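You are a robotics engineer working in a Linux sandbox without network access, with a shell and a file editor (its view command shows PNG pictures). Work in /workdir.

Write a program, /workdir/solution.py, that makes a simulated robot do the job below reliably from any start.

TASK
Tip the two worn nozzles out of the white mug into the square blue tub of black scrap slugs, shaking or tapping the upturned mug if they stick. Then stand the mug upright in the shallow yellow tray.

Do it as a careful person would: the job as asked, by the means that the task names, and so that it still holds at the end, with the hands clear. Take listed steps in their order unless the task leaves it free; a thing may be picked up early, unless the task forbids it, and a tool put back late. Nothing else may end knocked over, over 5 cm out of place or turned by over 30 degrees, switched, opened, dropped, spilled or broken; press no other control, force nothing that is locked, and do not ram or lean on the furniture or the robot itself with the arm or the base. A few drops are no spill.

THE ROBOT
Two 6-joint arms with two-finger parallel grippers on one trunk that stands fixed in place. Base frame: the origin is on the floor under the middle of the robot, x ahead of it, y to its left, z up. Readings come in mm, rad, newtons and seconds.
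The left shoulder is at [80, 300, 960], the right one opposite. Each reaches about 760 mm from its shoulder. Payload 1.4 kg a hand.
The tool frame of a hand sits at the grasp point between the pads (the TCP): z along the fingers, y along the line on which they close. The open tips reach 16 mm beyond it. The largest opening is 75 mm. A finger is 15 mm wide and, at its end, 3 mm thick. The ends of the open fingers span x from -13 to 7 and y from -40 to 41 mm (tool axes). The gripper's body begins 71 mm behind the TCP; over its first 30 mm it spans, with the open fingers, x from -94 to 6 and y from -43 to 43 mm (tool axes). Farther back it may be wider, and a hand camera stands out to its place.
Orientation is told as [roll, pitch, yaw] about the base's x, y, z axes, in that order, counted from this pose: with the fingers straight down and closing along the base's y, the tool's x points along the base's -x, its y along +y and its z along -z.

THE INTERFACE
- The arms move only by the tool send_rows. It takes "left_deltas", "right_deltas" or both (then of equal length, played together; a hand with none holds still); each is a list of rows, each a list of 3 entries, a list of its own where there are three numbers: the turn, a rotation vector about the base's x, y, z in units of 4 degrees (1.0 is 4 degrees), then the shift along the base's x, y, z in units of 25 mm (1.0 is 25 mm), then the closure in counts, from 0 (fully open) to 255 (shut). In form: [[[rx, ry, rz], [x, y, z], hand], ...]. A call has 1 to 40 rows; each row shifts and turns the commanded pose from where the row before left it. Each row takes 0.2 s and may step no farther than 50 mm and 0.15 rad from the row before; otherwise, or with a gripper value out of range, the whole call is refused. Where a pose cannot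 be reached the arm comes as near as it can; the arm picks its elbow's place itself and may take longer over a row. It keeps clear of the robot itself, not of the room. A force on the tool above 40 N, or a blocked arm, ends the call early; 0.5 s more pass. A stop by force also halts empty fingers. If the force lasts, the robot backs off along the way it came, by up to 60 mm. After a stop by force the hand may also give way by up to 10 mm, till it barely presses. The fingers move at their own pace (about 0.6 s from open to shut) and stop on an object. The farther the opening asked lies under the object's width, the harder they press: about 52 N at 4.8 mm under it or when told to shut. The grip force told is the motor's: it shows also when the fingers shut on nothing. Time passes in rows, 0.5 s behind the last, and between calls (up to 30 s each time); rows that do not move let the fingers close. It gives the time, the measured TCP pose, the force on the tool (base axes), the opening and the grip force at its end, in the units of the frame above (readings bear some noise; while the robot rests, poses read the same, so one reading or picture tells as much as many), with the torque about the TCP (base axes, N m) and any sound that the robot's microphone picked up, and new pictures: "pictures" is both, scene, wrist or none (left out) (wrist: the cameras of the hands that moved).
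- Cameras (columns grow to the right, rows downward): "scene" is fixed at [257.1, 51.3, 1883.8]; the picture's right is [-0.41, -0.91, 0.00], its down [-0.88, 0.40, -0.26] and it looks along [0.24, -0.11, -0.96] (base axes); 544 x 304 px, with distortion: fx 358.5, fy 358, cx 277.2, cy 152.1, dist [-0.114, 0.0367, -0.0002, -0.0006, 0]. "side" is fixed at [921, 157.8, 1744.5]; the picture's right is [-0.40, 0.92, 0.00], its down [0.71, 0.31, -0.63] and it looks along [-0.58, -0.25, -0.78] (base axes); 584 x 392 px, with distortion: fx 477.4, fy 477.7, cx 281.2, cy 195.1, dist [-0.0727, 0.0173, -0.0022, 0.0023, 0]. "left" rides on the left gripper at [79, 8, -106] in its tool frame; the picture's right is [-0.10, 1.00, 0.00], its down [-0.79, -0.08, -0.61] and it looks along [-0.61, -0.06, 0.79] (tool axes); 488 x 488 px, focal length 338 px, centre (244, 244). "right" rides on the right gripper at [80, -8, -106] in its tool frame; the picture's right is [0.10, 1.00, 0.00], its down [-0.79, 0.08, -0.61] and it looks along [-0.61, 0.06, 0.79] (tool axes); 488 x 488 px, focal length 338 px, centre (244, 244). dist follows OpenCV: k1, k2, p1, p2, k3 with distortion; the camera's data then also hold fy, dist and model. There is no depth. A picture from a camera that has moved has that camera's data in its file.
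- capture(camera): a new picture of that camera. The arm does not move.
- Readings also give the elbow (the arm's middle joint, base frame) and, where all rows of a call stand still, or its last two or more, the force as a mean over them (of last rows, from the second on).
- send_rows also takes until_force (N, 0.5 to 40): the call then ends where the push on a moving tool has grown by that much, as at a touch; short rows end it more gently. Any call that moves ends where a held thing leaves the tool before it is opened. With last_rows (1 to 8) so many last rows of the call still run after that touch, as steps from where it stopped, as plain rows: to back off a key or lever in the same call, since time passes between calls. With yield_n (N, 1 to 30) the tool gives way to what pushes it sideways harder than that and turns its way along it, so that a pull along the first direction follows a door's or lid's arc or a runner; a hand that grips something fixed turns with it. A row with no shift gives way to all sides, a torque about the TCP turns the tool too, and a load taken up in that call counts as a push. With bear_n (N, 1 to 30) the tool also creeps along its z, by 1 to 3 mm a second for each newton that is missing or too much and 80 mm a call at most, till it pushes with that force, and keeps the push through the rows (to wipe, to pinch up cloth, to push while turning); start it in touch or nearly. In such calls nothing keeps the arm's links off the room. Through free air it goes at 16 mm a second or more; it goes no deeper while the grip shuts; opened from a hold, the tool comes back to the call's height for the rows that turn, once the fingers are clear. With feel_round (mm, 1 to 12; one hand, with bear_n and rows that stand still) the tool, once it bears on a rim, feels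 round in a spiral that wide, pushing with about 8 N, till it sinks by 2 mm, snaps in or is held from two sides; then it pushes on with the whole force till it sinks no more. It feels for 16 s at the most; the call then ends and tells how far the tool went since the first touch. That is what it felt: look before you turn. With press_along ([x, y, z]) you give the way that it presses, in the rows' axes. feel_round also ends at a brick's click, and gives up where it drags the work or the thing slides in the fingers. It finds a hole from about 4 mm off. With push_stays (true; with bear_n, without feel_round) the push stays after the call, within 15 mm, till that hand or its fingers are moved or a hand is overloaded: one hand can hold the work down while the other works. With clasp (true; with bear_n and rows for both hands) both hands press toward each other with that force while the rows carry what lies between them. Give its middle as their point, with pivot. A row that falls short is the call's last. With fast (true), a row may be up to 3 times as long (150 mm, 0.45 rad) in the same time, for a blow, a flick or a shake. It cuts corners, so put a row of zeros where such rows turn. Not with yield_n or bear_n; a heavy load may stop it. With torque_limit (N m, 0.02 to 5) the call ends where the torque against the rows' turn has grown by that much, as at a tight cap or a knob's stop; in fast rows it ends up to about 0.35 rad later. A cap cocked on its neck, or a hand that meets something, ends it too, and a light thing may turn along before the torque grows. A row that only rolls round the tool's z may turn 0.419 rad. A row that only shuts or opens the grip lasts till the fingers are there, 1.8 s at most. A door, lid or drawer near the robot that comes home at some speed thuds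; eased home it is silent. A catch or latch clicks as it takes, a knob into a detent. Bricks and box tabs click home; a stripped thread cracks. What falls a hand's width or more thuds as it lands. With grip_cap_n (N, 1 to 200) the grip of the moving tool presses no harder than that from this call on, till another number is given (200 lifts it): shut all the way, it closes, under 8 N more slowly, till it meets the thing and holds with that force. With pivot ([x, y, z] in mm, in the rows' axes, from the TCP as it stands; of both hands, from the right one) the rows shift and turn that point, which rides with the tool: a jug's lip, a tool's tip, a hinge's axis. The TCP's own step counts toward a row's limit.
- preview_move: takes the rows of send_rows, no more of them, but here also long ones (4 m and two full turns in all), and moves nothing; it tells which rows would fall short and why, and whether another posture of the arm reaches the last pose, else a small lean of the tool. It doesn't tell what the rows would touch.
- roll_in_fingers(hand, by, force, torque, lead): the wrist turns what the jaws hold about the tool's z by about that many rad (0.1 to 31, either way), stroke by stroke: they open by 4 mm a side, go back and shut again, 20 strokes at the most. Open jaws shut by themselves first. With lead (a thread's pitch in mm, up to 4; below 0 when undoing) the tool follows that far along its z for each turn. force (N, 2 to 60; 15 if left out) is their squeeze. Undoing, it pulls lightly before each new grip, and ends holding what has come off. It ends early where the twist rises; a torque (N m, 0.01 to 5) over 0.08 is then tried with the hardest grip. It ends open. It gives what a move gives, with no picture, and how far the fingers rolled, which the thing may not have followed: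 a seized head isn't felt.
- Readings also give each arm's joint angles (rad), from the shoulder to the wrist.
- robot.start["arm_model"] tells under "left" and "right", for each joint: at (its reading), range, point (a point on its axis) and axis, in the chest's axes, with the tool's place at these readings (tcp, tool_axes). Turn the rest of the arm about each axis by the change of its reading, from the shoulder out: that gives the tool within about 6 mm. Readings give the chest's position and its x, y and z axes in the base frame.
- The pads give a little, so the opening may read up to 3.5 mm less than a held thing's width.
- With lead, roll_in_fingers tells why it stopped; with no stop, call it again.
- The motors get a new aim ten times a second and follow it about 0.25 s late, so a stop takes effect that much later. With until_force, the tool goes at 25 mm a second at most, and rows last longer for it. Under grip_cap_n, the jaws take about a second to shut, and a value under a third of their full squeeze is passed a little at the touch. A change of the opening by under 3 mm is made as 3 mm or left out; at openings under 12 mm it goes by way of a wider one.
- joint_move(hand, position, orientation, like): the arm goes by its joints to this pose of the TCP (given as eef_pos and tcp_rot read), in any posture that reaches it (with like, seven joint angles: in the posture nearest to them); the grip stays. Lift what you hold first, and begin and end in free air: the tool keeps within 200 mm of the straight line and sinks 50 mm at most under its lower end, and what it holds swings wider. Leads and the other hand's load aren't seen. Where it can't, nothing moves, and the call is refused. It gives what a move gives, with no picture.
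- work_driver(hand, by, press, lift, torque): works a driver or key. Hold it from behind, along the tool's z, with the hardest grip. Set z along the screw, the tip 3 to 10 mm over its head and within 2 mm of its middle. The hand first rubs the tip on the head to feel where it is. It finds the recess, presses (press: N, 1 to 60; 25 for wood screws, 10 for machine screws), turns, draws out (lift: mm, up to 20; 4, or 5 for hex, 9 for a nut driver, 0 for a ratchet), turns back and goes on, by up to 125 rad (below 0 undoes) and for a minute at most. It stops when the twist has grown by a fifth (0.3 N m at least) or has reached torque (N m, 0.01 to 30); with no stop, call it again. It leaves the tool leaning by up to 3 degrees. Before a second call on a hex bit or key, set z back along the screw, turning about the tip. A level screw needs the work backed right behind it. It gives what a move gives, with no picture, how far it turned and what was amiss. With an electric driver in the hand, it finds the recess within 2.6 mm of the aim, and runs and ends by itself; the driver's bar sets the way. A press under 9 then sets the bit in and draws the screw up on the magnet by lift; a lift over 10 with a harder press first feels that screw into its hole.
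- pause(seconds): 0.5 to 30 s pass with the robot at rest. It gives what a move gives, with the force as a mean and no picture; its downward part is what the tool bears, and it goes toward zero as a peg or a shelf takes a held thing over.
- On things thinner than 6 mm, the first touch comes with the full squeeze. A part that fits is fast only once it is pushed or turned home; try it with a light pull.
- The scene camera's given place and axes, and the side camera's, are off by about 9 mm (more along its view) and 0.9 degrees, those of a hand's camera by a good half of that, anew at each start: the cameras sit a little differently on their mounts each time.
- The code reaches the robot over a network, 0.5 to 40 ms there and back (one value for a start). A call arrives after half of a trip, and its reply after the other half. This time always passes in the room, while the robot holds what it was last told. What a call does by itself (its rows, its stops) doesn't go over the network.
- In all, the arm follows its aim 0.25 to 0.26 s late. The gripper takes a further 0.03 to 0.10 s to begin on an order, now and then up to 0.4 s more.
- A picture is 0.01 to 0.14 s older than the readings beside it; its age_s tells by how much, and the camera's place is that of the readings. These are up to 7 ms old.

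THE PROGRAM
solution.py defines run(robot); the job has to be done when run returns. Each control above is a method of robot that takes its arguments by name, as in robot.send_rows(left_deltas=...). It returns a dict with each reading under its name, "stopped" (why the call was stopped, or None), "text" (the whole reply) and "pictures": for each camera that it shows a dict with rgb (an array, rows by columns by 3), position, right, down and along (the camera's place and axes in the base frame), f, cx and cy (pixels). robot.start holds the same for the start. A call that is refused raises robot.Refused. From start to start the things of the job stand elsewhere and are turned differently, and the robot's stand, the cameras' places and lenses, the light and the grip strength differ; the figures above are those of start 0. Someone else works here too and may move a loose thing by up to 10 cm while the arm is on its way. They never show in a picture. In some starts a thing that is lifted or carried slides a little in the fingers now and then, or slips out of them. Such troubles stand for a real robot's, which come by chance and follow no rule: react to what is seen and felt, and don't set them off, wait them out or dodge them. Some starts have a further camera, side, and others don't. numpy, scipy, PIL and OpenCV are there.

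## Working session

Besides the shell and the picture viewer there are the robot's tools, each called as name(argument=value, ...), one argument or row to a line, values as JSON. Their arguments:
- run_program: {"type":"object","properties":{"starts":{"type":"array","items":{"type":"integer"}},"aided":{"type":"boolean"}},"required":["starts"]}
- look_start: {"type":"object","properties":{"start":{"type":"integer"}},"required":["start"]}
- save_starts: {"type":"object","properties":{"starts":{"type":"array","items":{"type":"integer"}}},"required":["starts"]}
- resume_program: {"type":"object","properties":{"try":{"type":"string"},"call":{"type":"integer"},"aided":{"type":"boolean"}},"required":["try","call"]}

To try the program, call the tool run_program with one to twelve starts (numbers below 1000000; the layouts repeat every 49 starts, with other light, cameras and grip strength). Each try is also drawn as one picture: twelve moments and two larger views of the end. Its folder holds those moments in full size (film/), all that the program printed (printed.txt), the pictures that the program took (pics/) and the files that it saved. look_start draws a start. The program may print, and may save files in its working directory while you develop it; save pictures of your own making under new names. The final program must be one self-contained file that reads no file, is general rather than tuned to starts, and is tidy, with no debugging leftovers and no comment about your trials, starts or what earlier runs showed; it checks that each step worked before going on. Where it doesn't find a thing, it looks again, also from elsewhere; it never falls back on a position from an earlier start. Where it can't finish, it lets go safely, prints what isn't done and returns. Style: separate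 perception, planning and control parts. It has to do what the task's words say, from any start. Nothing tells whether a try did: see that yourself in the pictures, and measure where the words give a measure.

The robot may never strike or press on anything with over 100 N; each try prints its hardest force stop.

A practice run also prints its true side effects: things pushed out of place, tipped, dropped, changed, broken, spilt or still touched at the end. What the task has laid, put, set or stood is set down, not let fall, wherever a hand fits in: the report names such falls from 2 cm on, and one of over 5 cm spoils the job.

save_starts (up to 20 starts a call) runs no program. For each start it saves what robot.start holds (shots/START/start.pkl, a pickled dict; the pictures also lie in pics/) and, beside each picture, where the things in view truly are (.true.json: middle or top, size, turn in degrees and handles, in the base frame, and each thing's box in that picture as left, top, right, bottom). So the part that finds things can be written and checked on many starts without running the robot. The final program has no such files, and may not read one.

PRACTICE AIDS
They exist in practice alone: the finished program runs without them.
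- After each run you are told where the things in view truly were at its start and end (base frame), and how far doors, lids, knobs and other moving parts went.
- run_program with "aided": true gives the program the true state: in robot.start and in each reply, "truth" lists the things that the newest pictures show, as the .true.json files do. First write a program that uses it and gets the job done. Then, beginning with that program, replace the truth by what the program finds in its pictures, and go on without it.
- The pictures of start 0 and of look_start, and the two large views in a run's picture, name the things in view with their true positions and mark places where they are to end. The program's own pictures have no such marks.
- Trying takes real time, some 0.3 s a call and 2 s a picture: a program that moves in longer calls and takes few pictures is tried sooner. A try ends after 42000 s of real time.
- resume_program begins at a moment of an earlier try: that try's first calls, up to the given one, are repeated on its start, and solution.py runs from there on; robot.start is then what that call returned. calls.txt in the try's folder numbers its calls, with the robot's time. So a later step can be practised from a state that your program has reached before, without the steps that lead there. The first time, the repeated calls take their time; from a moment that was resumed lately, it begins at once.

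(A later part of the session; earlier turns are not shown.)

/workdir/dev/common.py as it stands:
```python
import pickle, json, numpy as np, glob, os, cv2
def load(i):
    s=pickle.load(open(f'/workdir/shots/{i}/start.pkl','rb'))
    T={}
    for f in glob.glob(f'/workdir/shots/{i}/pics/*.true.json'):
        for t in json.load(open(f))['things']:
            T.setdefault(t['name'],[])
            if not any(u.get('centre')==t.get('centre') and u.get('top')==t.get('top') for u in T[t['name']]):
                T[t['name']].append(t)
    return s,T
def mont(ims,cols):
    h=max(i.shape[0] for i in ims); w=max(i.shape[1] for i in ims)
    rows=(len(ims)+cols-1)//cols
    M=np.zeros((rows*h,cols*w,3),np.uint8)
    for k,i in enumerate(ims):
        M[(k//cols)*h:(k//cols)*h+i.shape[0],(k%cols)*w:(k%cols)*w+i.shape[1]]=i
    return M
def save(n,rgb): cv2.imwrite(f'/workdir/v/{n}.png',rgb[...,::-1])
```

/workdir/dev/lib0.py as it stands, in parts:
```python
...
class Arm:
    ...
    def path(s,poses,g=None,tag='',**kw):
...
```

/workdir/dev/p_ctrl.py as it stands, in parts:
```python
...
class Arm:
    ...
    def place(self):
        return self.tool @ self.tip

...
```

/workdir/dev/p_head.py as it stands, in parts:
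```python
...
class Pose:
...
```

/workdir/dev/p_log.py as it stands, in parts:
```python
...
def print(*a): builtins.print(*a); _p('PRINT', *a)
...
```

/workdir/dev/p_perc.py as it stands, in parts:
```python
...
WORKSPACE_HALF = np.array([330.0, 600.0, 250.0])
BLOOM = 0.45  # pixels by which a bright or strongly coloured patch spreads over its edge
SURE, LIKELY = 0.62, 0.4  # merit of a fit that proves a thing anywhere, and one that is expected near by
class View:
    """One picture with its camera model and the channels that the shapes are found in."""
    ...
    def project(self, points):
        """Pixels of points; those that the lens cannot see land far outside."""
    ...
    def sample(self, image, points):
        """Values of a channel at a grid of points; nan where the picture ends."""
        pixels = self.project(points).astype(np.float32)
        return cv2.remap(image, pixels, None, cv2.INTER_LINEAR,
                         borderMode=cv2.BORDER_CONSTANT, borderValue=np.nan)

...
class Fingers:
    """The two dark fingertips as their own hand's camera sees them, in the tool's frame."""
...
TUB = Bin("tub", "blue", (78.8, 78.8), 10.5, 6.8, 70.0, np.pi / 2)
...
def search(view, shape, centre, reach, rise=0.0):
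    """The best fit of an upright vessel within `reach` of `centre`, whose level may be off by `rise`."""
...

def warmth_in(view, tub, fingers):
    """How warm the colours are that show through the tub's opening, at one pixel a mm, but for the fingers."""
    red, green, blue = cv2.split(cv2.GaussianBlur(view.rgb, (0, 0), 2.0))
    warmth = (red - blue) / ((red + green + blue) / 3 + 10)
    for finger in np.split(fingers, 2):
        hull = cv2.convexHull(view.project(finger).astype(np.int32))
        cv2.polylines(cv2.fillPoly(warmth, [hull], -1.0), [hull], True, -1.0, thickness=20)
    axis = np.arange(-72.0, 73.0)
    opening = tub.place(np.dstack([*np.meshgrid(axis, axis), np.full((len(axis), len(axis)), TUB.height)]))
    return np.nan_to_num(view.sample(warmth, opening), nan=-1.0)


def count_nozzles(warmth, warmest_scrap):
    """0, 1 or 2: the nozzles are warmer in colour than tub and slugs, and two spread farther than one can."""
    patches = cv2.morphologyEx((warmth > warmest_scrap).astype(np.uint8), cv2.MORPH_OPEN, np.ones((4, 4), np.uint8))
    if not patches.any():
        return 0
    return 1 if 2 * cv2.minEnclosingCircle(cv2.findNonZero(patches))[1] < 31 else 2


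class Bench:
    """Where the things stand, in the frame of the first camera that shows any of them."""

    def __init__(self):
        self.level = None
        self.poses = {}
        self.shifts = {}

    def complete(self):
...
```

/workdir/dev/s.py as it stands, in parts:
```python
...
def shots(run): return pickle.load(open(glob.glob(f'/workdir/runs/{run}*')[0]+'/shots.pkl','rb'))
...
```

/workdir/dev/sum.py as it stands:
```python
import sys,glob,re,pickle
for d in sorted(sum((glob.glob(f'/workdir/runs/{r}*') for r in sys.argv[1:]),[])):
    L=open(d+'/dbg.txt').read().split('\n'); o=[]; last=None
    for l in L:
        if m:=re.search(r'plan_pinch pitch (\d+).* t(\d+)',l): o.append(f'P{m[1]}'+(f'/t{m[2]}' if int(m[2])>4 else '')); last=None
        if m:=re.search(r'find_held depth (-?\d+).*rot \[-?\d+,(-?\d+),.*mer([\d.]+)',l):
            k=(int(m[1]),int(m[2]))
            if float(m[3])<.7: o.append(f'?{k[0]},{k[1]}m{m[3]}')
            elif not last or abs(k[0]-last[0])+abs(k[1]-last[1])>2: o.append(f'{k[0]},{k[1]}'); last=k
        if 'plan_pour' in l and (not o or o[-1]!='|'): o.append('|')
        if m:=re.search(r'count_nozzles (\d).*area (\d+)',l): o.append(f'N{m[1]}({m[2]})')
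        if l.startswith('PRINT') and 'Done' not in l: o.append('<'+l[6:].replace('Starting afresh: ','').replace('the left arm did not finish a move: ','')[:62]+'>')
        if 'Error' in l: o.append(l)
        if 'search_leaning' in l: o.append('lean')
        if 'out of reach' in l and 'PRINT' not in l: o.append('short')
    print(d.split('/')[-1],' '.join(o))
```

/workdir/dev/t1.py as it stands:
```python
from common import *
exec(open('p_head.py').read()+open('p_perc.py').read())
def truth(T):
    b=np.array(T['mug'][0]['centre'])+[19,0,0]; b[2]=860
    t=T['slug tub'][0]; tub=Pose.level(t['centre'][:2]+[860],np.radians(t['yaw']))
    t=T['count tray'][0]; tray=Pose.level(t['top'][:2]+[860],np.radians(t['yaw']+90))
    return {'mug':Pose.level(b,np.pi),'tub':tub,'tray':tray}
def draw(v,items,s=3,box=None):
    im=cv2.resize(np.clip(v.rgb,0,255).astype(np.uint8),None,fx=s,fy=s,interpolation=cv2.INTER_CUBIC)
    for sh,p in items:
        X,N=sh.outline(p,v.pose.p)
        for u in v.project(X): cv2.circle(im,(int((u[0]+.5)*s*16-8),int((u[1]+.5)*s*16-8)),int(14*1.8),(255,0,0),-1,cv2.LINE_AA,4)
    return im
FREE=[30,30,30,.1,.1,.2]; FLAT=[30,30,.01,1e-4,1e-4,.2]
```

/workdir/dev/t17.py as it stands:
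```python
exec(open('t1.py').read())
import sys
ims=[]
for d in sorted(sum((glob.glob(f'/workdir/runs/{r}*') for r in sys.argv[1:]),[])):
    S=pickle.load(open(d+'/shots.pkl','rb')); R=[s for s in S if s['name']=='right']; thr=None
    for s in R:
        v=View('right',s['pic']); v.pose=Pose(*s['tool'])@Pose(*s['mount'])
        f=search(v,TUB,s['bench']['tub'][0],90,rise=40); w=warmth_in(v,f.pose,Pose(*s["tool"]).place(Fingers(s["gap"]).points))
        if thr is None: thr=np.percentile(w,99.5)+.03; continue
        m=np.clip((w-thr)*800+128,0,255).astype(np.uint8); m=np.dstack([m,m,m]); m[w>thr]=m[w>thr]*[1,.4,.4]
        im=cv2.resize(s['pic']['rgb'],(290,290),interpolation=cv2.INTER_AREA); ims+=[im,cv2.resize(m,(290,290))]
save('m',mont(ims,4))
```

run_program(
  starts=[38,33,30,25,29,39,6,17,28,24,34,36],
  aided=true,
)

```text
start 38: the program ran to its end; ended at 137 s after 85 calls; force stops 0; side effects: none; picture: runs/023_start38/film.png
truly, at the start (base frame, mm): mug middle [552.0, 125.0, 907.0], turned 180.0 degrees; slug tub middle [610.0, -182.0, 895.0], turned -13.0 degrees; flush nozzle middle [585.0, 125.0, 877.0], turned -90.0 degrees; flush nozzle middle [555.0, 125.0, 877.0], turned -90.0 degrees; count tray top [570.0, -10.0, 864.0], turned -90.0 degrees; hexagon slug middle [565.0, -185.0, 871.0], turned 161.0 degrees; clover slug middle [582.0, -215.0, 871.0], turned 54.0 degrees; spline slug middle [582.0, -214.0, 885.0], turned 48.0 degrees; cross slug middle [614.0, -226.0, 871.0], turned -100.0 degrees; round slug middle [589.0, -160.0, 871.0], turned 92.0 degrees; square slug middle [610.0, -190.0, 871.0], turned 150.0 degrees; round slug middle [646.0, -207.0, 871.0], turned -78.0 degrees; star slug middle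 [618.0, -143.0, 871.0], turned 164.0 degrees; wire cutter three length handwheel middle [377.0, 40.0, 787.0], turned to -0.0 degrees (shut 0.0, open 360.0); oval slug middle [642.0, -172.0, 871.0], turned -106.0 degrees; counting tray middle [570.0, -10.0, 875.0], turned -90.0 degrees
truly, at the end (base frame, mm): mug middle [550.0, 1.0, 911.0], turned 177.0 degrees; slug tub middle [610.0, -182.0, 895.0], turned -13.0 degrees; flush nozzle middle [554.0, -164.0, 873.0], turned -168.0 degrees; flush nozzle middle [600.0, -116.0, 873.0], turned 34.0 degrees; count tray top [570.0, -10.0, 864.0], turned -90.0 degrees; spline slug middle [582.0, -214.0, 885.0], turned 48.0 degrees; clover slug middle [582.0, -215.0, 871.0], turned 54.0 degrees; hexagon slug middle [565.0, -185.0, 871.0], turned 161.0 degrees; cross slug middle [614.0, -226.0, 871.0], turned -100.0 degrees
truly, parts that move: wire cutter three length handwheel turns from 0 (shut) to 360 (open) degrees: -0 at the start, -0 to -0 on the way, 0 at the end; wire cutter three toggle clamp turns from 0 (shut) to 72 (open) degrees: -0 at the start, -0 to -0 on the way, -0 at the end; wire cutter three clamp arm turns from 0 (shut) to 72 (open) degrees: 1 at the start, 1 to 1 on the way, 1 at the end
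Starting afresh: the mug has slid in the fingers
Done: both nozzles are in the tub and the mug stands in the tray.

start 33: the program ran to its end; ended at 107 s after 64 calls; force stops 0; side effects: none; picture: runs/023_start33/film.png
truly, at the start (base frame, mm): mug middle [502.0, 35.0, 907.0], turned 180.0 degrees; slug tub middle [530.0, -255.0, 895.0], turned -90.0 degrees; flush nozzle middle [535.0, 35.0, 877.0], turned -90.0 degrees; flush nozzle middle [505.0, 35.0, 877.0], turned -90.0 degrees; count tray top [520.0, -100.0, 864.0], turned -90.0 degrees; cross slug middle [488.0, -269.0, 871.0], turned -177.0 degrees; spline slug middle [493.0, -235.0, 885.0], turned -29.0 degrees; round slug middle [514.0, -296.0, 871.0], turned -155.0 degrees; square slug middle [523.0, -257.0, 871.0], turned 73.0 degrees; hexagon slug middle [517.0, -211.0, 871.0], turned 85.0 degrees; oval slug middle [547.0, -283.0, 871.0], turned 177.0 degrees; round slug middle [547.0, -230.0, 871.0], turned 15.0 degrees; star slug middle [570.0, -253.0, 871.0], turned 87.0 degrees; counting tray middle [520.0, -100.0, 875.0], turned -90.0 degrees; wire cutter three length handwheel middle [327.0, -10.0, 787.0], turned to 0.0 degrees (shut 0.0, open 360.0); shop rag middle [650.0, -460.0, 687.0], its own corners [[563.0, -381.0, 686.0], [562.0, -541.0, 686.0], [739.0, -549.0, 686.0], [738.0, -372.0, 686.0]], 99% lying open
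truly, at the end (base frame, mm): mug middle [494.0, -89.0, 911.0], turned 161.0 degrees; slug tub middle [530.0, -255.0, 895.0], turned -90.0 degrees; flush nozzle middle [585.0, -314.0, 873.0], turned 162.0 degrees; flush nozzle middle [592.0, -210.0, 873.0], turned -161.0 degrees; count tray top [520.0, -100.0, 864.0], turned -90.0 degrees; cross slug middle [488.0, -269.0, 871.0], turned -177.0 degrees; round slug middle [514.0, -296.0, 871.0], turned -155.0 degrees; spline slug middle [493.0, -235.0, 885.0], turned -29.0 degrees; square slug middle [523.0, -257.0, 871.0], turned 73.0 degrees; oval slug middle [547.0, -283.0, 871.0], turned 177.0 degrees; hexagon slug middle [517.0, -211.0, 871.0], turned 85.0 degrees; round slug middle [547.0, -230.0, 871.0], turned 15.0 degrees; star slug middle [570.0, -253.0, 871.0], turned 87.0 degrees; counting tray middle [520.0, -100.0, 875.0], turned -90.0 degrees
truly, parts that move: wire cutter three length handwheel turns from 0 (shut) to 360 (open) degrees: 0 at the start, 0 to 0 on the way, 0 at the end; wire cutter three toggle clamp turns from 0 (shut) to 72 (open) degrees: -0 at the start, -0 to -0 on the way, -0 at the end; wire cutter three clamp arm turns from 0 (shut) to 72 (open) degrees: 1 at the start, 1 to 1 on the way, 1 at the end; wire cutter three clamp pad slides from 0 (shut) to 2 (open) mm: -0 at the start, -0 to -0 on the way, -0 at the end
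Done: both nozzles are in the tub and the mug stands in the tray.

start 30: the program ran to its end; ended at 105 s after 64 calls; force stops 0; side effects: none; picture: runs/023_start30/film.png
truly, at the start (base frame, mm): mug middle [502.0, 77.0, 907.0], turned 180.0 degrees; slug tub middle [530.0, -213.0, 895.0], turned -90.0 degrees; flush nozzle middle [535.0, 77.0, 877.0], turned -90.0 degrees; flush nozzle middle [505.0, 77.0, 877.0], turned -90.0 degrees; count tray top [520.0, -58.0, 864.0], turned -90.0 degrees; cross slug middle [488.0, -227.0, 871.0], turned -177.0 degrees; round slug middle [514.0, -254.0, 871.0], turned -155.0 degrees; spline slug middle [493.0, -193.0, 885.0], turned -29.0 degrees; square slug middle [523.0, -215.0, 871.0], turned 73.0 degrees; hexagon slug middle [517.0, -169.0, 871.0], turned 85.0 degrees; oval slug middle [547.0, -241.0, 871.0], turned 177.0 degrees; round slug middle [547.0, -188.0, 871.0], turned 15.0 degrees; star slug middle [570.0, -211.0, 871.0], turned 87.0 degrees; wire cutter three length handwheel middle [327.0, 40.0, 787.0], turned to 0.0 degrees (shut 0.0, open 360.0); counting tray middle [520.0, -58.0, 875.0], turned -90.0 degrees; shop rag middle [650.0, -410.0, 687.0], its own corners [[563.0, -331.0, 686.0], [562.0, -491.0, 686.0], [739.0, -499.0, 686.0], [738.0, -322.0, 686.0]], 99% lying open
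truly, at the end (base frame, mm): mug middle [504.0, -46.0, 911.0], turned 171.0 degrees; slug tub middle [530.0, -213.0, 895.0], turned -90.0 degrees; flush nozzle middle [472.0, -209.0, 876.0], turned 81.0 degrees; flush nozzle middle [550.0, -221.0, 880.0], turned 11.0 degrees; count tray top [520.0, -58.0, 864.0], turned -90.0 degrees; cross slug middle [488.0, -227.0, 871.0], turned -177.0 degrees; round slug middle [514.0, -254.0, 871.0], turned -155.0 degrees; spline slug middle [493.0, -193.0, 885.0], turned -29.0 degrees; square slug middle [523.0, -215.0, 871.0], turned 73.0 degrees; oval slug middle [547.0, -242.0, 871.0], turned 177.0 degrees; hexagon slug middle [517.0, -169.0, 871.0], turned 85.0 degrees; round slug middle [547.0, -188.0, 871.0], turned 15.0 degrees; star slug middle [570.0, -211.0, 871.0], turned 87.0 degrees
truly, parts that move: wire cutter three length handwheel turns from 0 (shut) to 360 (open) degrees: 0 at the start, 0 to 0 on the way, 0 at the end; wire cutter three toggle clamp turns from 0 (shut) to 72 (open) degrees: -0 at the start, -0 to -0 on the way, -0 at the end; wire cutter three clamp arm turns from 0 (shut) to 72 (open) degrees: 1 at the start, 1 to 1 on the way, 1 at the end; wire cutter three clamp pad slides from 0 (shut) to 2 (open) mm: -0 at the start, -0 to -0 on the way, -0 at the end
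Done: both nozzles are in the tub and the mug stands in the tray.

start 25: the program ran to its end; ended at 108 s after 65 calls; force stops 0; side effects: none; picture: runs/023_start25/film.png
truly, at the start (base frame, mm): mug middle [502.0, 86.0, 907.0], turned 180.0 degrees; slug tub middle [530.0, -204.0, 895.0], turned -90.0 degrees; flush nozzle middle [535.0, 86.0, 877.0], turned -90.0 degrees; flush nozzle middle [505.0, 86.0, 877.0], turned -90.0 degrees; count tray top [520.0, -49.0, 864.0], turned -90.0 degrees; cross slug middle [488.0, -218.0, 871.0], turned -177.0 degrees; round slug middle [514.0, -245.0, 871.0], turned -155.0 degrees; spline slug middle [493.0, -184.0, 885.0], turned -29.0 degrees; square slug middle [523.0, -206.0, 871.0], turned 73.0 degrees; oval slug middle [547.0, -232.0, 871.0], turned 177.0 degrees; hexagon slug middle [517.0, -160.0, 871.0], turned 85.0 degrees; round slug middle [547.0, -179.0, 871.0], turned 15.0 degrees; star slug middle [570.0, -202.0, 871.0], turned 87.0 degrees; wire cutter three length handwheel middle [327.0, 40.0, 787.0], turned to -0.0 degrees (shut 0.0, open 360.0); counting tray middle [520.0, -49.0, 875.0], turned -90.0 degrees; shop rag middle [650.0, -410.0, 687.0], its own corners [[563.0, -331.0, 686.0], [562.0, -491.0, 686.0], [739.0, -499.0, 686.0], [738.0, -322.0, 686.0]], 99% lying open
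truly, at the end (base frame, mm): mug middle [498.0, -43.0, 911.0], turned 167.0 degrees; slug tub middle [530.0, -204.0, 895.0], turned -90.0 degrees; flush nozzle middle [556.0, -251.0, 873.0], turned -87.0 degrees; flush nozzle middle [586.0, -264.0, 873.0], turned 142.0 degrees; count tray top [520.0, -49.0, 864.0], turned -90.0 degrees; round slug middle [514.0, -245.0, 871.0], turned -155.0 degrees; cross slug middle [488.0, -218.0, 871.0], turned -177.0 degrees; spline slug middle [493.0, -184.0, 885.0], turned -29.0 degrees; oval slug middle [547.0, -232.0, 871.0], turned 177.0 degrees; square slug middle [523.0, -206.0, 871.0], turned 73.0 degrees; hexagon slug middle [517.0, -160.0, 871.0], turned 85.0 degrees; star slug middle [570.0, -202.0, 871.0], turned 87.0 degrees; round slug middle [547.0, -179.0, 871.0], turned 15.0 degrees
truly, parts that move: wire cutter three length handwheel turns from 0 (shut) to 360 (open) degrees: -0 at the start, -0 to -0 on the way, 0 at the end; wire cutter three toggle clamp turns from 0 (shut) to 72 (open) degrees: -0 at the start, -0 to -0 on the way, -0 at the end; wire cutter three clamp arm turns from 0 (shut) to 72 (open) degrees: 1 at the start, 1 to 1 on the way, 1 at the end; wire cutter three clamp pad slides from 0 (shut) to 2 (open) mm: -0 at the start, -0 to -0 on the way, -0 at the end
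Done: both nozzles are in the tub and the mug stands in the tray.

start 29: the program ran to its end; ended at 104 s after 64 calls; force stops 0; side effects: none; picture: runs/023_start29/film.png
truly, at the start (base frame, mm): mug middle [502.0, 100.0, 907.0], turned 180.0 degrees; slug tub middle [530.0, -190.0, 895.0], turned -90.0 degrees; flush nozzle middle [535.0, 100.0, 877.0], turned -90.0 degrees; flush nozzle middle [505.0, 100.0, 877.0], turned -90.0 degrees; count tray top [520.0, -35.0, 864.0], turned -90.0 degrees; cross slug middle [488.0, -204.0, 871.0], turned -177.0 degrees; round slug middle [514.0, -231.0, 871.0], turned -155.0 degrees; clover slug middle [491.0, -170.0, 871.0], turned -23.0 degrees; spline slug middle [493.0, -170.0, 885.0], turned -29.0 degrees; square slug middle [523.0, -192.0, 871.0], turned 73.0 degrees; oval slug middle [547.0, -218.0, 871.0], turned 177.0 degrees; hexagon slug middle [517.0, -146.0, 871.0], turned 85.0 degrees; round slug middle [547.0, -165.0, 871.0], turned 15.0 degrees; wire cutter three length handwheel middle [327.0, 40.0, 787.0], turned to 0.0 degrees (shut 0.0, open 360.0); star slug middle [570.0, -188.0, 871.0], turned 87.0 degrees; counting tray middle [520.0, -35.0, 875.0], turned -90.0 degrees
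truly, at the end (base frame, mm): mug middle [491.0, -18.0, 911.0], turned 145.0 degrees; slug tub middle [530.0, -190.0, 895.0], turned -90.0 degrees; flush nozzle middle [570.0, -156.0, 873.0], turned -91.0 degrees; flush nozzle middle [473.0, -139.0, 873.0], turned -151.0 degrees; count tray top [520.0, -35.0, 864.0], turned -90.0 degrees; round slug middle [514.0, -231.0, 871.0], turned -155.0 degrees; cross slug middle [488.0, -204.0, 871.0], turned -177.0 degrees; spline slug middle [493.0, -170.0, 885.0], turned -29.0 degrees; clover slug middle [491.0, -170.0, 871.0], turned -23.0 degrees; oval slug middle [547.0, -218.0, 871.0], turned 177.0 degrees; square slug middle [523.0, -192.0, 871.0], turned 73.0 degrees; hexagon slug middle [517.0, -146.0, 871.0], turned 85.0 degrees; star slug middle [570.0, -188.0, 871.0], turned 87.0 degrees; round slug middle [547.0, -165.0, 871.0], turned 15.0 degrees
truly, parts that move: wire cutter three length handwheel turns from 0 (shut) to 360 (open) degrees: 0 at the start, 0 to 0 on the way, 0 at the end; wire cutter three toggle clamp turns from 0 (shut) to 72 (open) degrees: -0 at the start, -0 to -0 on the way, -0 at the end
Done: both nozzles are in the tub and the mug stands in the tray.

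start 39: the program ran to its end; ended at 106 s after 69 calls; force stops 0; side effects: none; picture: runs/023_start39/film.png
truly, at the start (base frame, mm): mug middle [531.0, 110.0, 907.0], turned 180.0 degrees; slug tub middle [505.0, -233.0, 895.0], turned 69.0 degrees; flush nozzle middle [564.0, 110.0, 877.0], turned -90.0 degrees; flush nozzle middle [534.0, 110.0, 877.0], turned -90.0 degrees; count tray top [528.0, -21.0, 864.0], turned 88.0 degrees; star slug middle [467.0, -220.0, 871.0], turned -114.0 degrees; round slug middle [480.0, -251.0, 871.0], turned 174.0 degrees; hexagon slug middle [502.0, -278.0, 871.0], turned -116.0 degrees; square slug middle [513.0, -234.0, 871.0], turned -127.0 degrees; oval slug middle [499.0, -200.0, 871.0], turned -24.0 degrees; spline slug middle [533.0, -265.0, 885.0], turned 130.0 degrees; clover slug middle [534.0, -265.0, 871.0], turned 137.0 degrees; round slug middle [534.0, -201.0, 871.0], turned 4.0 degrees; cross slug middle [550.0, -235.0, 871.0], turned -18.0 degrees; wire cutter three length handwheel middle [327.0, -10.0, 787.0], turned to 0.0 degrees (shut 0.0, open 360.0); counting tray middle [528.0, -21.0, 875.0], turned 88.0 degrees
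truly, at the end (base frame, mm): mug middle [492.0, -6.0, 911.0], turned 145.0 degrees; slug tub middle [505.0, -233.0, 895.0], turned 69.0 degrees; flush nozzle middle [460.0, -183.0, 873.0], turned -62.0 degrees; count tray top [528.0, -21.0, 864.0], turned 88.0 degrees; hexagon slug middle [502.0, -278.0, 871.0], turned -116.0 degrees; round slug middle [480.0, -251.0, 871.0], turned 174.0 degrees; star slug middle [467.0, -220.0, 871.0], turned -114.0 degrees; spline slug middle [533.0, -265.0, 885.0], turned 130.0 degrees; clover slug middle [534.0, -265.0, 871.0], turned 137.0 degrees; square slug middle [513.0, -234.0, 871.0], turned -127.0 degrees; oval slug middle [499.0, -200.0, 871.0], turned -24.0 degrees; cross slug middle [550.0, -235.0, 871.0], turned -18.0 degrees; round slug middle [534.0, -201.0, 871.0], turned 4.0 degrees
truly, parts that move: wire cutter three length handwheel turns from 0 (shut) to 360 (open) degrees: 0 at the start, 0 to 0 on the way, 0 at the end; wire cutter three toggle clamp turns from 0 (shut) to 72 (open) degrees: -0 at the start, -0 to -0 on the way, -0 at the end; wire cutter three clamp arm turns from 0 (shut) to 72 (open) degrees: 1 at the start, 1 to 1 on the way, 1 at the end; wire cutter three clamp pad slides from 0 (shut) to 2 (open) mm: -0 at the start, -0 to -0 on the way, -0 at the end
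Done: both nozzles are in the tub and the mug stands in the tray.

start 6: the program ran to its end; ended at 104 s after 63 calls; force stops 0; side effects: none; picture: runs/023_start6/film.png
truly, at the start (base frame, mm): mug middle [534.0, 160.0, 907.0], turned 180.0 degrees; slug tub middle [488.0, -179.0, 895.0], turned -172.0 degrees; flush nozzle middle [567.0, 160.0, 877.0], turned -90.0 degrees; flush nozzle middle [537.0, 160.0, 877.0], turned -90.0 degrees; count tray top [552.0, 25.0, 864.0], turned -90.0 degrees; oval slug middle [462.0, -200.0, 871.0], turned 94.0 degrees; round slug middle [446.0, -169.0, 871.0], turned 123.0 degrees; star slug middle [495.0, -219.0, 871.0], turned 5.0 degrees; square slug middle [485.0, -172.0, 871.0], turned -9.0 degrees; cross slug middle [468.0, -139.0, 871.0], turned 101.0 degrees; round slug middle [515.0, -192.0, 871.0], turned -67.0 degrees; spline slug middle [503.0, -139.0, 885.0], turned -112.0 degrees; hexagon slug middle [530.0, -160.0, 871.0], turned 2.0 degrees; wire cutter three length handwheel middle [327.0, 40.0, 787.0], turned to 0.0 degrees (shut 0.0, open 360.0); counting tray middle [552.0, 25.0, 875.0], turned -90.0 degrees; shop rag middle [650.0, -410.0, 687.0], its own corners [[563.0, -331.0, 686.0], [562.0, -491.0, 686.0], [739.0, -499.0, 686.0], [738.0, -322.0, 686.0]], 99% lying open
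truly, at the end (base frame, mm): mug middle [536.0, 33.0, 911.0], turned 166.0 degrees; slug tub middle [488.0, -179.0, 895.0], turned -172.0 degrees; flush nozzle middle [430.0, -132.0, 873.0], turned -110.0 degrees; flush nozzle middle [430.0, -202.0, 873.0], turned -174.0 degrees; oval slug middle [462.0, -200.0, 871.0], turned 94.0 degrees; star slug middle [495.0, -219.0, 871.0], turned 5.0 degrees; round slug middle [446.0, -169.0, 871.0], turned 123.0 degrees; square slug middle [485.0, -172.0, 871.0], turned -9.0 degrees; round slug middle [515.0, -192.0, 871.0], turned -67.0 degrees; cross slug middle [468.0, -139.0, 871.0], turned 101.0 degrees; spline slug middle [503.0, -139.0, 885.0], turned -111.0 degrees; hexagon slug middle [530.0, -160.0, 871.0], turned 2.0 degrees
truly, parts that move: wire cutter three length handwheel turns from 0 (shut) to 360 (open) degrees: 0 at the start, 0 to 0 on the way, 0 at the end; wire cutter three toggle clamp turns from 0 (shut) to 72 (open) degrees: -0 at the start, -0 to -0 on the way, -0 at the end; wire cutter three clamp arm turns from 0 (shut) to 72 (open) degrees: 1 at the start, 1 to 1 on the way, 1 at the end; wire cutter three clamp pad slides from 0 (shut) to 2 (open) mm: -0 at the start, -0 to -0 on the way, -0 at the end
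Done: both nozzles are in the tub and the mug stands in the tray.

start 17: the program ran to its end; ended at 102 s after 61 calls; force stops 0; side effects: none; picture: runs/023_start17/film.png
truly, at the start (base frame, mm): mug middle [502.0, 137.0, 907.0], turned 180.0 degrees; slug tub middle [553.0, -160.0, 895.0], turned -180.0 degrees; flush nozzle middle [535.0, 137.0, 877.0], turned -90.0 degrees; flush nozzle middle [505.0, 137.0, 877.0], turned -90.0 degrees; count tray top [520.0, 2.0, 864.0], turned -90.0 degrees; oval slug middle [525.0, -178.0, 871.0], turned 87.0 degrees; star slug middle [555.0, -200.0, 871.0], turned -3.0 degrees; round slug middle [512.0, -144.0, 871.0], turned 115.0 degrees; square slug middle [551.0, -153.0, 871.0], turned -16.0 degrees; round slug middle [578.0, -177.0, 871.0], turned -75.0 degrees; cross slug middle [538.0, -118.0, 871.0], turned 94.0 degrees; wire cutter three length handwheel middle [327.0, 90.0, 787.0], turned to 0.0 degrees (shut 0.0, open 360.0); spline slug middle [573.0, -122.0, 885.0], turned -119.0 degrees; hexagon slug middle [597.0, -147.0, 871.0], turned -5.0 degrees; counting tray middle [520.0, 2.0, 875.0], turned -90.0 degrees; shop rag middle [650.0, -360.0, 687.0], its own corners [[563.0, -281.0, 686.0], [562.0, -441.0, 686.0], [739.0, -449.0, 686.0], [738.0, -272.0, 686.0]], 99% lying open
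truly, at the end (base frame, mm): mug middle [491.0, 19.0, 911.0], turned 130.0 degrees; slug tub middle [553.0, -160.0, 895.0], turned -180.0 degrees; flush nozzle middle [512.0, -220.0, 873.0], turned 91.0 degrees; flush nozzle middle [495.0, -100.0, 873.0], turned 130.0 degrees; count tray top [520.0, 2.0, 864.0], turned -90.0 degrees; oval slug middle [525.0, -178.0, 871.0], turned 87.0 degrees; star slug middle [555.0, -200.0, 871.0], turned -3.0 degrees; round slug middle [512.0, -144.0, 871.0], turned 115.0 degrees; square slug middle [551.0, -153.0, 871.0], turned -16.0 degrees; round slug middle [578.0, -177.0, 871.0], turned -75.0 degrees
truly, parts that move: wire cutter three length handwheel turns from 0 (shut) to 360 (open) degrees: 0 at the start, 0 to 0 on the way, 0 at the end; wire cutter three toggle clamp turns from 0 (shut) to 72 (open) degrees: -0 at the start, -0 to -0 on the way, -0 at the end; wire cutter three clamp arm turns from 0 (shut) to 72 (open) degrees: 1 at the start, 1 to 1 on the way, 1 at the end
Done: both nozzles are in the tub and the mug stands in the tray.

start 28: the program ran to its end; ended at 110 s after 72 calls; force stops 0; side effects: none; picture: runs/023_start28/film.png
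truly, at the start (base frame, mm): mug middle [549.0, 160.0, 907.0], turned 180.0 degrees; slug tub middle [540.0, -174.0, 895.0], turned -67.0 degrees; flush nozzle middle [582.0, 160.0, 877.0], turned -90.0 degrees; flush nozzle middle [552.0, 160.0, 877.0], turned -90.0 degrees; count tray top [531.0, 28.0, 864.0], turned -90.0 degrees; cross slug middle [507.0, -204.0, 871.0], turned -154.0 degrees; clover slug middle [496.0, -171.0, 871.0], turned 0.0 degrees; spline slug middle [498.0, -170.0, 885.0], turned -6.0 degrees; round slug middle [541.0, -218.0, 871.0], turned -132.0 degrees; square slug middle [534.0, -178.0, 871.0], turned 96.0 degrees; hexagon slug middle [511.0, -139.0, 871.0], turned 108.0 degrees; oval slug middle [567.0, -193.0, 871.0], turned -160.0 degrees; round slug middle [546.0, -144.0, 871.0], turned 38.0 degrees; star slug middle [576.0, -157.0, 871.0], turned 110.0 degrees; wire cutter three length handwheel middle [327.0, 40.0, 787.0], turned to 0.0 degrees (shut 0.0, open 360.0); counting tray middle [531.0, 28.0, 875.0], turned -90.0 degrees
truly, at the end (base frame, mm): mug middle [511.0, 40.0, 911.0], turned 161.0 degrees; slug tub middle [540.0, -174.0, 895.0], turned -67.0 degrees; flush nozzle middle [476.0, -178.0, 897.0], turned -68.0 degrees; flush nozzle middle [558.0, -173.0, 881.0], turned -72.0 degrees; cross slug middle [507.0, -204.0, 871.0], turned -154.0 degrees; spline slug middle [497.0, -170.0, 885.0], turned -7.0 degrees; round slug middle [541.0, -218.0, 871.0], turned -132.0 degrees; clover slug middle [496.0, -171.0, 871.0], turned 0.0 degrees; square slug middle [534.0, -178.0, 871.0], turned 96.0 degrees; oval slug middle [567.0, -193.0, 871.0], turned -161.0 degrees; hexagon slug middle [511.0, -139.0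, 871.0], turned 108.0 degrees; round slug middle [546.0, -144.0, 871.0], turned 38.0 degrees; star slug middle [576.0, -157.0, 871.0], turned 110.0 degrees
truly, parts that move: wire cutter three length handwheel turns from 0 (shut) to 360 (open) degrees: 0 at the start, 0 to 0 on the way, 0 at the end; wire cutter three toggle clamp turns from 0 (shut) to 72 (open) degrees: -0 at the start, -0 to -0 on the way, -0 at the end; wire cutter three clamp arm turns from 0 (shut) to 72 (open) degrees: 1 at the start, 1 to 1 on the way, 1 at the end; wire cutter three clamp pad slides from 0 (shut) to 2 (open) mm: -0 at the start, -0 to -0 on the way, -0 at the end
Done: both nozzles are in the tub and the mug stands in the tray.

start 24: the program ran to its end; ended at 102 s after 63 calls; force stops 0; side effects: none; picture: runs/023_start24/film.png
truly, at the start (base frame, mm): mug middle [359.0, 110.0, 907.0], turned 180.0 degrees; slug tub middle [499.0, -222.0, 895.0], turned 111.0 degrees; flush nozzle middle [392.0, 110.0, 877.0], turned -90.0 degrees; flush nozzle middle [362.0, 110.0, 877.0], turned -90.0 degrees; count tray top [377.0, -25.0, 864.0], turned -90.0 degrees; star slug middle [462.0, -238.0, 871.0], turned -72.0 degrees; round slug middle [492.0, -252.0, 871.0], turned -144.0 degrees; oval slug middle [473.0, -202.0, 871.0], turned 18.0 degrees; square slug middle [505.0, -218.0, 871.0], turned -86.0 degrees; hexagon slug middle [527.0, -258.0, 871.0], turned -75.0 degrees; round slug middle [499.0, -178.0, 871.0], turned 46.0 degrees; spline slug middle [541.0, -228.0, 885.0], turned 172.0 degrees; cross slug middle [533.0, -194.0, 871.0], turned 24.0 degrees; counting tray middle [377.0, -25.0, 875.0], turned -90.0 degrees; wire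 cutter three length handwheel middle [277.0, -10.0, 787.0], turned to 0.0 degrees (shut 0.0, open 360.0); shop rag middle [600.0, -460.0, 687.0], its own corners [[513.0, -381.0, 686.0], [512.0, -541.0, 686.0], [689.0, -549.0, 686.0], [688.0, -372.0, 686.0]], 99% lying open
truly, at the end (base frame, mm): mug middle [362.0, -12.0, 911.0], turned 157.0 degrees; slug tub middle [499.0, -222.0, 895.0], turned 111.0 degrees; flush nozzle middle [460.0, -173.0, 873.0], turned 25.0 degrees; flush nozzle middle [441.0, -182.0, 874.0], turned 74.0 degrees; count tray top [377.0, -25.0, 864.0], turned -90.0 degrees; star slug middle [462.0, -238.0, 871.0], turned -72.0 degrees; round slug middle [492.0, -252.0, 871.0], turned -144.0 degrees; hexagon slug middle [527.0, -258.0, 871.0], turned -75.0 degrees; oval slug middle [473.0, -202.0, 871.0], turned 18.0 degrees; square slug middle [505.0, -218.0, 871.0], turned -86.0 degrees; spline slug middle [541.0, -228.0, 885.0], turned 172.0 degrees; round slug middle [499.0, -178.0, 871.0], turned 46.0 degrees; cross slug middle [533.0, -194.0, 871.0], turned 24.0 degrees
truly, parts that move: wire cutter three length handwheel turns from 0 (shut) to 360 (open) degrees: 0 at the start, 0 to 0 on the way, 0 at the end; wire cutter three toggle clamp turns from 0 (shut) to 72 (open) degrees: -0 at the start, -0 to -0 on the way, -0 at the end; wire cutter three clamp arm turns from 0 (shut) to 72 (open) degrees: 1 at the start, 1 to 1 on the way, 1 at the end; wire cutter three clamp pad slides from 0 (shut) to 2 (open) mm: -0 at the start, -0 to -0 on the way, -0 at the end
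Done: both nozzles are in the tub and the mug stands in the tray.

start 34: the program ran to its end; ended at 107 s after 65 calls; force stops 0; side effects: none; picture: runs/023_start34/film.png
truly, at the start (base frame, mm): mug middle [434.0, 110.0, 907.0], turned 180.0 degrees; slug tub middle [507.0, -245.0, 895.0], turned -151.0 degrees; flush nozzle middle [467.0, 110.0, 877.0], turned -90.0 degrees; flush nozzle middle [437.0, 110.0, 877.0], turned -90.0 degrees; count tray top [452.0, -25.0, 864.0], turned -90.0 degrees; round slug middle [464.0, -251.0, 871.0], turned 145.0 degrees; oval slug middle [491.0, -274.0, 871.0], turned 116.0 degrees; cross slug middle [474.0, -215.0, 871.0], turned 123.0 degrees; square slug middle [502.0, -239.0, 871.0], turned 13.0 degrees; star slug middle [528.0, -279.0, 871.0], turned 26.0 degrees; spline slug middle [506.0, -202.0, 885.0], turned -90.0 degrees; round slug middle [537.0, -247.0, 871.0], turned -45.0 degrees; hexagon slug middle [539.0, -212.0, 871.0], turned 24.0 degrees; wire cutter three length handwheel middle [327.0, -10.0, 787.0], turned to 0.0 degrees (shut 0.0, open 360.0); counting tray middle [452.0, -25.0, 875.0], turned -90.0 degrees; shop rag middle [650.0, -460.0, 687.0], its own corners [[563.0, -381.0, 686.0], [562.0, -541.0, 686.0], [739.0, -549.0, 686.0], [738.0, -372.0, 686.0]], 99% lying open
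truly, at the end (base frame, mm): mug middle [443.0, -9.0, 911.0], turned 161.0 degrees; slug tub middle [507.0, -245.0, 895.0], turned -151.0 degrees; flush nozzle middle [494.0, -322.0, 873.0], turned 77.0 degrees; flush nozzle middle [441.0, -229.0, 873.0], turned 127.0 degrees; count tray top [452.0, -25.0, 864.0], turned -90.0 degrees; round slug middle [464.0, -251.0, 871.0], turned 145.0 degrees; oval slug middle [491.0, -274.0, 871.0], turned 116.0 degrees; star slug middle [528.0, -279.0, 871.0], turned 26.0 degrees; cross slug middle [474.0, -215.0, 871.0], turned 123.0 degrees; square slug middle [502.0, -239.0, 871.0], turned 13.0 degrees; round slug middle [537.0, -247.0, 871.0], turned -45.0 degrees; spline slug middle [506.0, -202.0, 885.0], turned -90.0 degrees; hexagon slug middle [539.0, -212.0, 871.0], turned 24.0 degrees
truly, parts that move: wire cutter three length handwheel turns from 0 (shut) to 360 (open) degrees: 0 at the start, 0 to 0 on the way, 0 at the end; wire cutter three toggle clamp turns from 0 (shut) to 72 (open) degrees: -0 at the start, -0 to -0 on the way, -0 at the end; wire cutter three clamp arm turns from 0 (shut) to 72 (open) degrees: 1 at the start, 1 to 1 on the way, 1 at the end; wire cutter three clamp pad slides from 0 (shut) to 2 (open) mm: -0 at the start, -0 to -0 on the way, -0 at the end
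Done: both nozzles are in the tub and the mug stands in the tray.

start 36: the program ran to its end; ended at 134 s after 87 calls; force stops 0; side effects: none; picture: runs/023_start36/film.png
truly, at the start (base frame, mm): mug middle [552.0, 278.0, 907.0], turned 180.0 degrees; slug tub middle [570.0, -107.0, 895.0], turned -10.0 degrees; flush nozzle middle [585.0, 278.0, 877.0], turned -90.0 degrees; flush nozzle middle [555.0, 278.0, 877.0], turned -90.0 degrees; count tray top [496.0, 100.0, 864.0], turned -141.0 degrees; spline slug middle [544.0, -140.0, 885.0], turned 51.0 degrees; counting tray middle [496.0, 100.0, 875.0], turned -141.0 degrees; hexagon slug middle [525.0, -112.0, 871.0], turned 165.0 degrees; cross slug middle [577.0, -151.0, 871.0], turned -97.0 degrees; square slug middle [570.0, -115.0, 871.0], turned 153.0 degrees; round slug middle [548.0, -86.0, 871.0], turned 95.0 degrees; round slug middle [607.0, -130.0, 871.0], turned -75.0 degrees; wire cutter three length handwheel middle [377.0, 40.0, 787.0], turned to 0.0 degrees (shut 0.0, open 360.0); oval slug middle [601.0, -95.0, 871.0], turned -103.0 degrees; star slug middle [576.0, -67.0, 871.0], turned 167.0 degrees; shop rag middle [700.0, -410.0, 687.0], its own corners [[613.0, -331.0, 686.0], [612.0, -491.0, 686.0], [789.0, -499.0, 686.0], [788.0, -322.0, 686.0]], 99% lying open
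truly, at the end (base frame, mm): mug middle [476.0, 112.0, 911.0], turned 159.0 degrees; slug tub middle [570.0, -107.0, 895.0], turned -10.0 degrees; flush nozzle middle [506.0, -144.0, 873.0], turned 98.0 degrees; flush nozzle middle [517.0, -48.0, 873.0], turned -46.0 degrees; spline slug middle [544.0, -140.0, 885.0], turned 51.0 degrees; counting tray middle [496.0, 100.0, 875.0], turned -141.0 degrees; hexagon slug middle [525.0, -112.0, 871.0], turned 165.0 degrees
truly, parts that move: wire cutter three length handwheel turns from 0 (shut) to 360 (open) degrees: 0 at the start, 0 to 0 on the way, 0 at the end; wire cutter three toggle clamp turns from 0 (shut) to 72 (open) degrees: -0 at the start, -0 to -0 on the way, -0 at the end; wire cutter three clamp arm turns from 0 (shut) to 72 (open) degrees: 1 at the start, 1 to 1 on the way, 1 at the end; wire cutter three clamp pad slides from 0 (shut) to 2 (open) mm: -0 at the start, -0 to -0 on the way, -0 at the end
Starting afresh: the mug has slid in the fingers
Done: both nozzles are in the tub and the mug stands in the tray.
```

```bash
cd /workdir/dev && python sum.py 023; grep "right count" ../runs/023_start39/dbg.txt | cut -c1-200; python t17.py 022_start14 023_start39 023_start28 023_start24
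```

```text
023_start17 P60 32,-2 | ?32,-3m0.66 | ?32,-3m0.65 N2(457)
023_start24 P60 29,0 | 28,-3 | 26,-6 21,-5 N2(462)
023_start25 P55 27,0 | 26,-3 | N2(303)
023_start28 P60 29,-1 27,-5 26,-7 | ?25,-6m0.69 | ?27,-8m0.67 23,-8 N2(564)
023_start29 P55 28,0 | 27,-3 | 26,-7 N2(467)
023_start30 P55 26,0 | N2(511)
023_start33 P45 ?13,9m0.55 ?19,-1m0.60 ?19,-1m0.60 ?13,9m0.57 16,-7 | 15,-9 | N2(248) 15,-13
023_start34 P60 31,0 | N2(176)
023_start36 P60 35,-2 -9,2 <the mug has slid in the fingers> P60 34,-2 | N2(410)
023_start38 P50 29,-2 ?-11,-5m0.63 <the mug has slid in the fingers> ?-11,-5m0.63 ?-13,-5m0.63 P50 28,-2 26,-6 | N2(481)
023_start39 P55 33,-2 31,-3 | 28,-12 N2(346) 27,-14
023_start6 P55 27,0 | ?27,-1m0.68 | ?26,0m0.68 N2(255)
   cap#30 right count>look_into_tub mug [511,-13,906] y152 t7 noz [472,-162,873] [460,-183,873] | think [519,-14,909] t9
```

View /workdir/v/m.png

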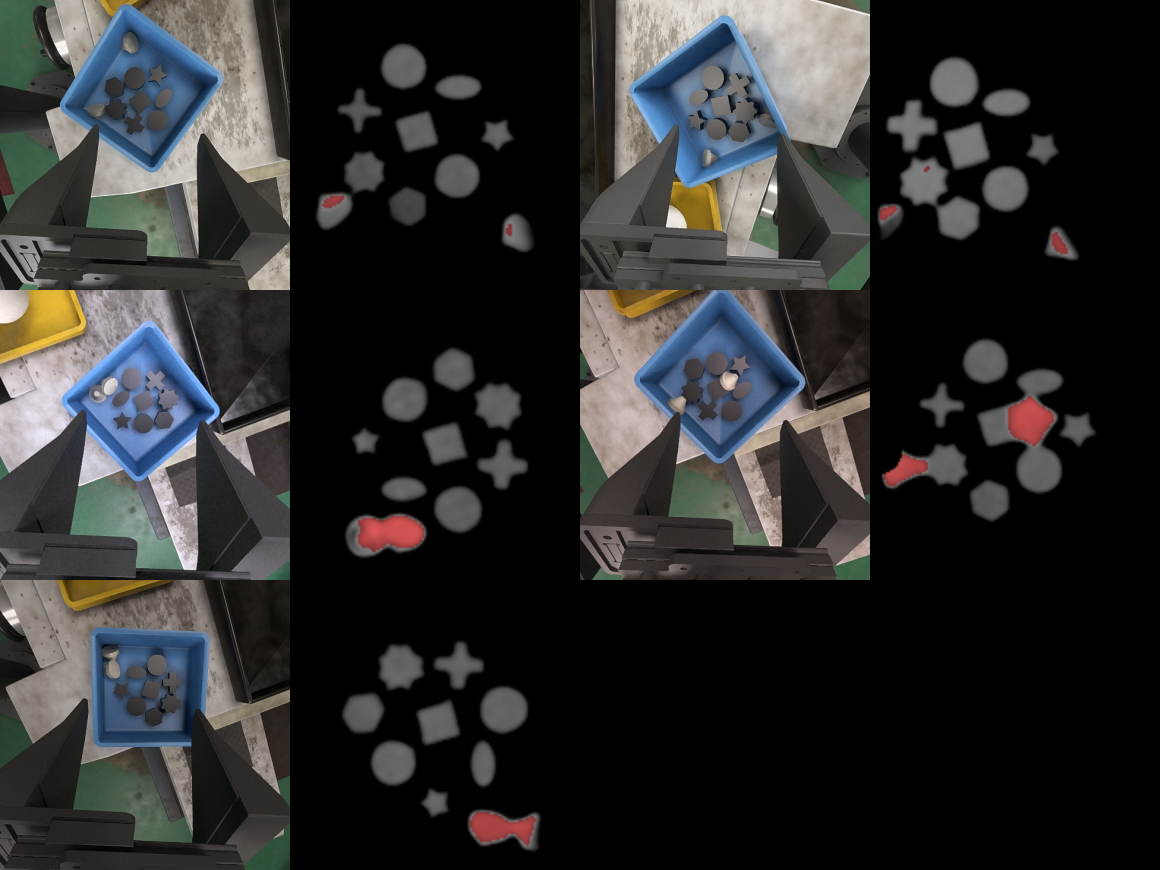

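```bash
cd /workdir/dev && cat > t21.py <<'EOF'
exec(open('t1.py').read())
import sys,os
from multiprocessing import Pool
def maps(d):
    S=pickle.load(open(d+'/shots.pkl','rb')); out=[]
    for s in [s for s in S if s['name']=='right' and 'tub' in s['where']]:
        v=View('right',s['pic']); v.pose=Pose(*s['tool'])@Pose(*s['mount'])
        f=search(v,TUB,s['bench']['tub'][0],90,rise=40)
        rgb=cv2.GaussianBlur(v.rgb,(0,0),2.0); axis=np.arange(-72.0, 73.0)
        op=f.pose.place(np.dstack([*np.meshgrid(axis, axis), np.full((145,145), TUB.height)]))
        w=warmth_in(v,f.pose,Pose(*s["tool"]).place(Fingers(s["gap"]).points))
        out.append((np.dstack([v.sample(np.ascontiguousarray(rgb[...,c]),op) for c in range(3)]),w>-1))
    return d.split('/')[-1],out
if not os.path.exists('/tmp/maps.pkl') or len(sys.argv)>1:
    with Pool(20) as p: pickle.dump(p.map(maps,sorted(sum((glob.glob(f'/workdir/runs/{r}_*') for r in sys.argv[1:]),[]))),open('/tmp/maps.pkl','wb'))
D=pickle.load(open('/tmp/maps.pkl','rb'))
def score(rgb,ok,al):
    m=rgb.mean(2)+10; s=(rgb[...,0]-rgb[...,2])/m+al*np.log(m/np.nanmedian(m))
    return np.where(ok,np.nan_to_num(s,nan=-1),-1)
for al in (0,.1,.2,.3,.4):
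    R=[];F=[]
    for n,M in D:
        b=score(*M[0],al); t0=np.percentile(b,99.5)
        for k,m in enumerate(M[1:]):
            a=score(*m,al)
            # largest margin with count 2 ; largest margin at which more than two blobs/area shows
            ms=np.arange(-.05,.5,.005); c=[count_nozzles(a,t0+x) for x in ms]; ar=[(cv2.morphologyEx((a>t0+x).astype(np.uint8),cv2.MORPH_OPEN,np.ones((4,4),np.uint8))) for x in ms]
            top=max([x for x,q in zip(ms,c) if q==2],default=-1); bad=max([x for x,q in zip(ms,ar) if cv2.connectedComponents(q)[0]>3 and q.sum()>300],default=-.05)
            R.append((round(top,3),n[1:3]+n[9:]+'abc'[k])); F.append((round(bad,3),n[1:3]+'_'+n[9:]))
    print(al,'miss',sorted(R)[:5],'false',sorted(F)[-4:])
EOF
OMP_NUM_THREADS=1 python t21.py 021 022 023 | sed 's/np.float64//g'
```

```text
0 miss [((0.02), '2238a'), ((0.025), '2214a'), ((0.03), '2214b'), ((0.03), '2238b'), ((0.03), '229a')] false [((-0.0), '23_36'), ((-0.0), '23_38'), ((-0.0), '23_6'), ((0.02), '22_14')]
0.1 miss [((0.02), '2238a'), ((0.025), '2238b'), ((0.045), '2214b'), ((0.055), '2214a'), ((0.055), '225a')] false [((0.005), '22_9'), ((0.005), '23_28'), ((0.005), '23_36'), ((0.04), '22_14')]
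0.2 miss [((0.005), '2238b'), ((0.01), '2238a'), ((0.055), '225a'), ((0.06), '2214b'), ((0.065), '2325a')] false [((0.01), '22_14'), ((0.01), '22_9'), ((0.015), '23_28'), ((0.055), '22_14')]
0.3 miss [((-0.0), '2238b'), ((0.015), '2238a'), ((0.055), '225a'), ((0.06), '2333a'), ((0.07), '222a')] false [((0.01), '23_36'), ((0.015), '22_14'), ((0.02), '23_28'), ((0.065), '22_14')]
0.4 miss [((-0.0), '2238b'), ((0.02), '2238a'), ((0.05), '225a'), ((0.055), '2333a'), ((0.06), '222a')] false [((0.02), '21_1'), ((0.02), '22_14'), ((0.03), '23_28'), ((0.08), '22_14')]
```

```bash
cd /workdir/dev && python - <<'EOF'
s=open('p_perc.py').read()
a=s.index('def warmth_in'); b=s.index('class Bench')
s=s[:a]+'''def warmth_in(view, tub, fingers):
    """How warm the colours are on the scrap in the tub, at one pixel a mm; nan where the fingers hide it."""
    red, green, blue = cv2.split(cv2.GaussianBlur(view.rgb, (0, 0), 2.0))
    warmth = (red - blue) / ((red + green + blue) / 3 + 10)
    for finger in np.split(fingers, 2):
        hull = cv2.convexHull(view.project(finger).astype(np.int32))
        cv2.polylines(cv2.fillPoly(warmth, [hull], np.nan), [hull], True, np.nan, thickness=20)
    axis = np.arange(-72.0, 73.0)
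    return view.sample(warmth, tub.place(np.dstack([*np.meshgrid(axis, axis), np.full((len(axis),) * 2, SCRAP_TOP)])))


def count_nozzles(warmth, before):
    """0, 1 or 2: nozzles are warmer in colour than the slugs, or cover what was blue; two spread farther than one."""
    scrap = np.nanpercentile(before, 99.5)
    before = min((np.rot90(before, k) for k in range(4)), key=lambda turned: np.nanmean(np.abs(turned - warmth)))
    was_blue = maximum_filter(np.nan_to_num(before, nan=scrap), 13) < scrap - 0.2
    patches = warmth > scrap + np.where(was_blue, -0.1, 0.04)
    patches = cv2.morphologyEx(patches.astype(np.uint8), cv2.MORPH_OPEN, np.ones((5, 5), np.uint8))
    if not patches.any():
        return 0
    return 1 if 2 * cv2.minEnclosingCircle(cv2.findNonZero(patches))[1] < 36 else 2


'''+s[b:]
s=s.replace('''BLOOM = 0.45''','''SCRAP_TOP = 16.0  # height of the scrap in the tub
BLOOM = 0.45''')
open('p_perc.py','w').write(s)
EOF
cat > t17.py <<'EOF'
exec(open('t1.py').read().replace("    if not patches.any():","    global PP; PP=patches\n    if not patches.any():") if 0 else open('t1.py').read())
src=open('p_perc.py').read(); exec(src[src.index('def count_nozzles'):src.index('class Bench')].replace("    if not patches.any():","    global PP; PP=patches\n    if not patches.any():"))
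import sys
from multiprocessing import Pool
def one(d):
    S=pickle.load(open(d+'/shots.pkl','rb')); W=[]; ims=[]; o=d.split('/')[-1][1:].replace('_start','_')
    for s in [s for s in S if s['name']=='right' and 'tub' in s['where']]:
        v=View('right',s['pic']); v.pose=Pose(*s['tool'])@Pose(*s['mount'])
        f=search(v,TUB,s['bench']['tub'][0],90,rise=40); W.append(warmth_in(v,f.pose,Pose(*s["tool"]).place(Fingers(s["gap"]).points)))
    for w in W[1:]:
        n=count_nozzles(w,W[0]); m=np.clip((np.nan_to_num(w,nan=-1)-np.nanpercentile(W[0],99.5))*300+150,0,255).astype(np.uint8); m=np.dstack([m,m,m]); m[PP>0]=m[PP>0]*[1,.3,.3]
        k,L=cv2.connectedComponents(PP); ds=[int(2*cv2.minEnclosingCircle(cv2.findNonZero((L==j).astype(np.uint8)))[1]) for j in range(1,k)]
        m=np.ascontiguousarray(np.pad(m,((14,0),(0,2),(0,0)))); cv2.putText(m,f'{o} {n} {ds}'.replace(', ',','),(0,11),0,.38,(255,255,0)); ims.append(m)
    return ims
with Pool(20) as p: save('m',mont(sum(p.map(one,sorted(sum((glob.glob(f'/workdir/runs/{r}*') for r in sys.argv[1:]),[]))),[]),8))
EOF
OMP_NUM_THREADS=1 python t17.py 021 022 023
```

```text
(no output)
```

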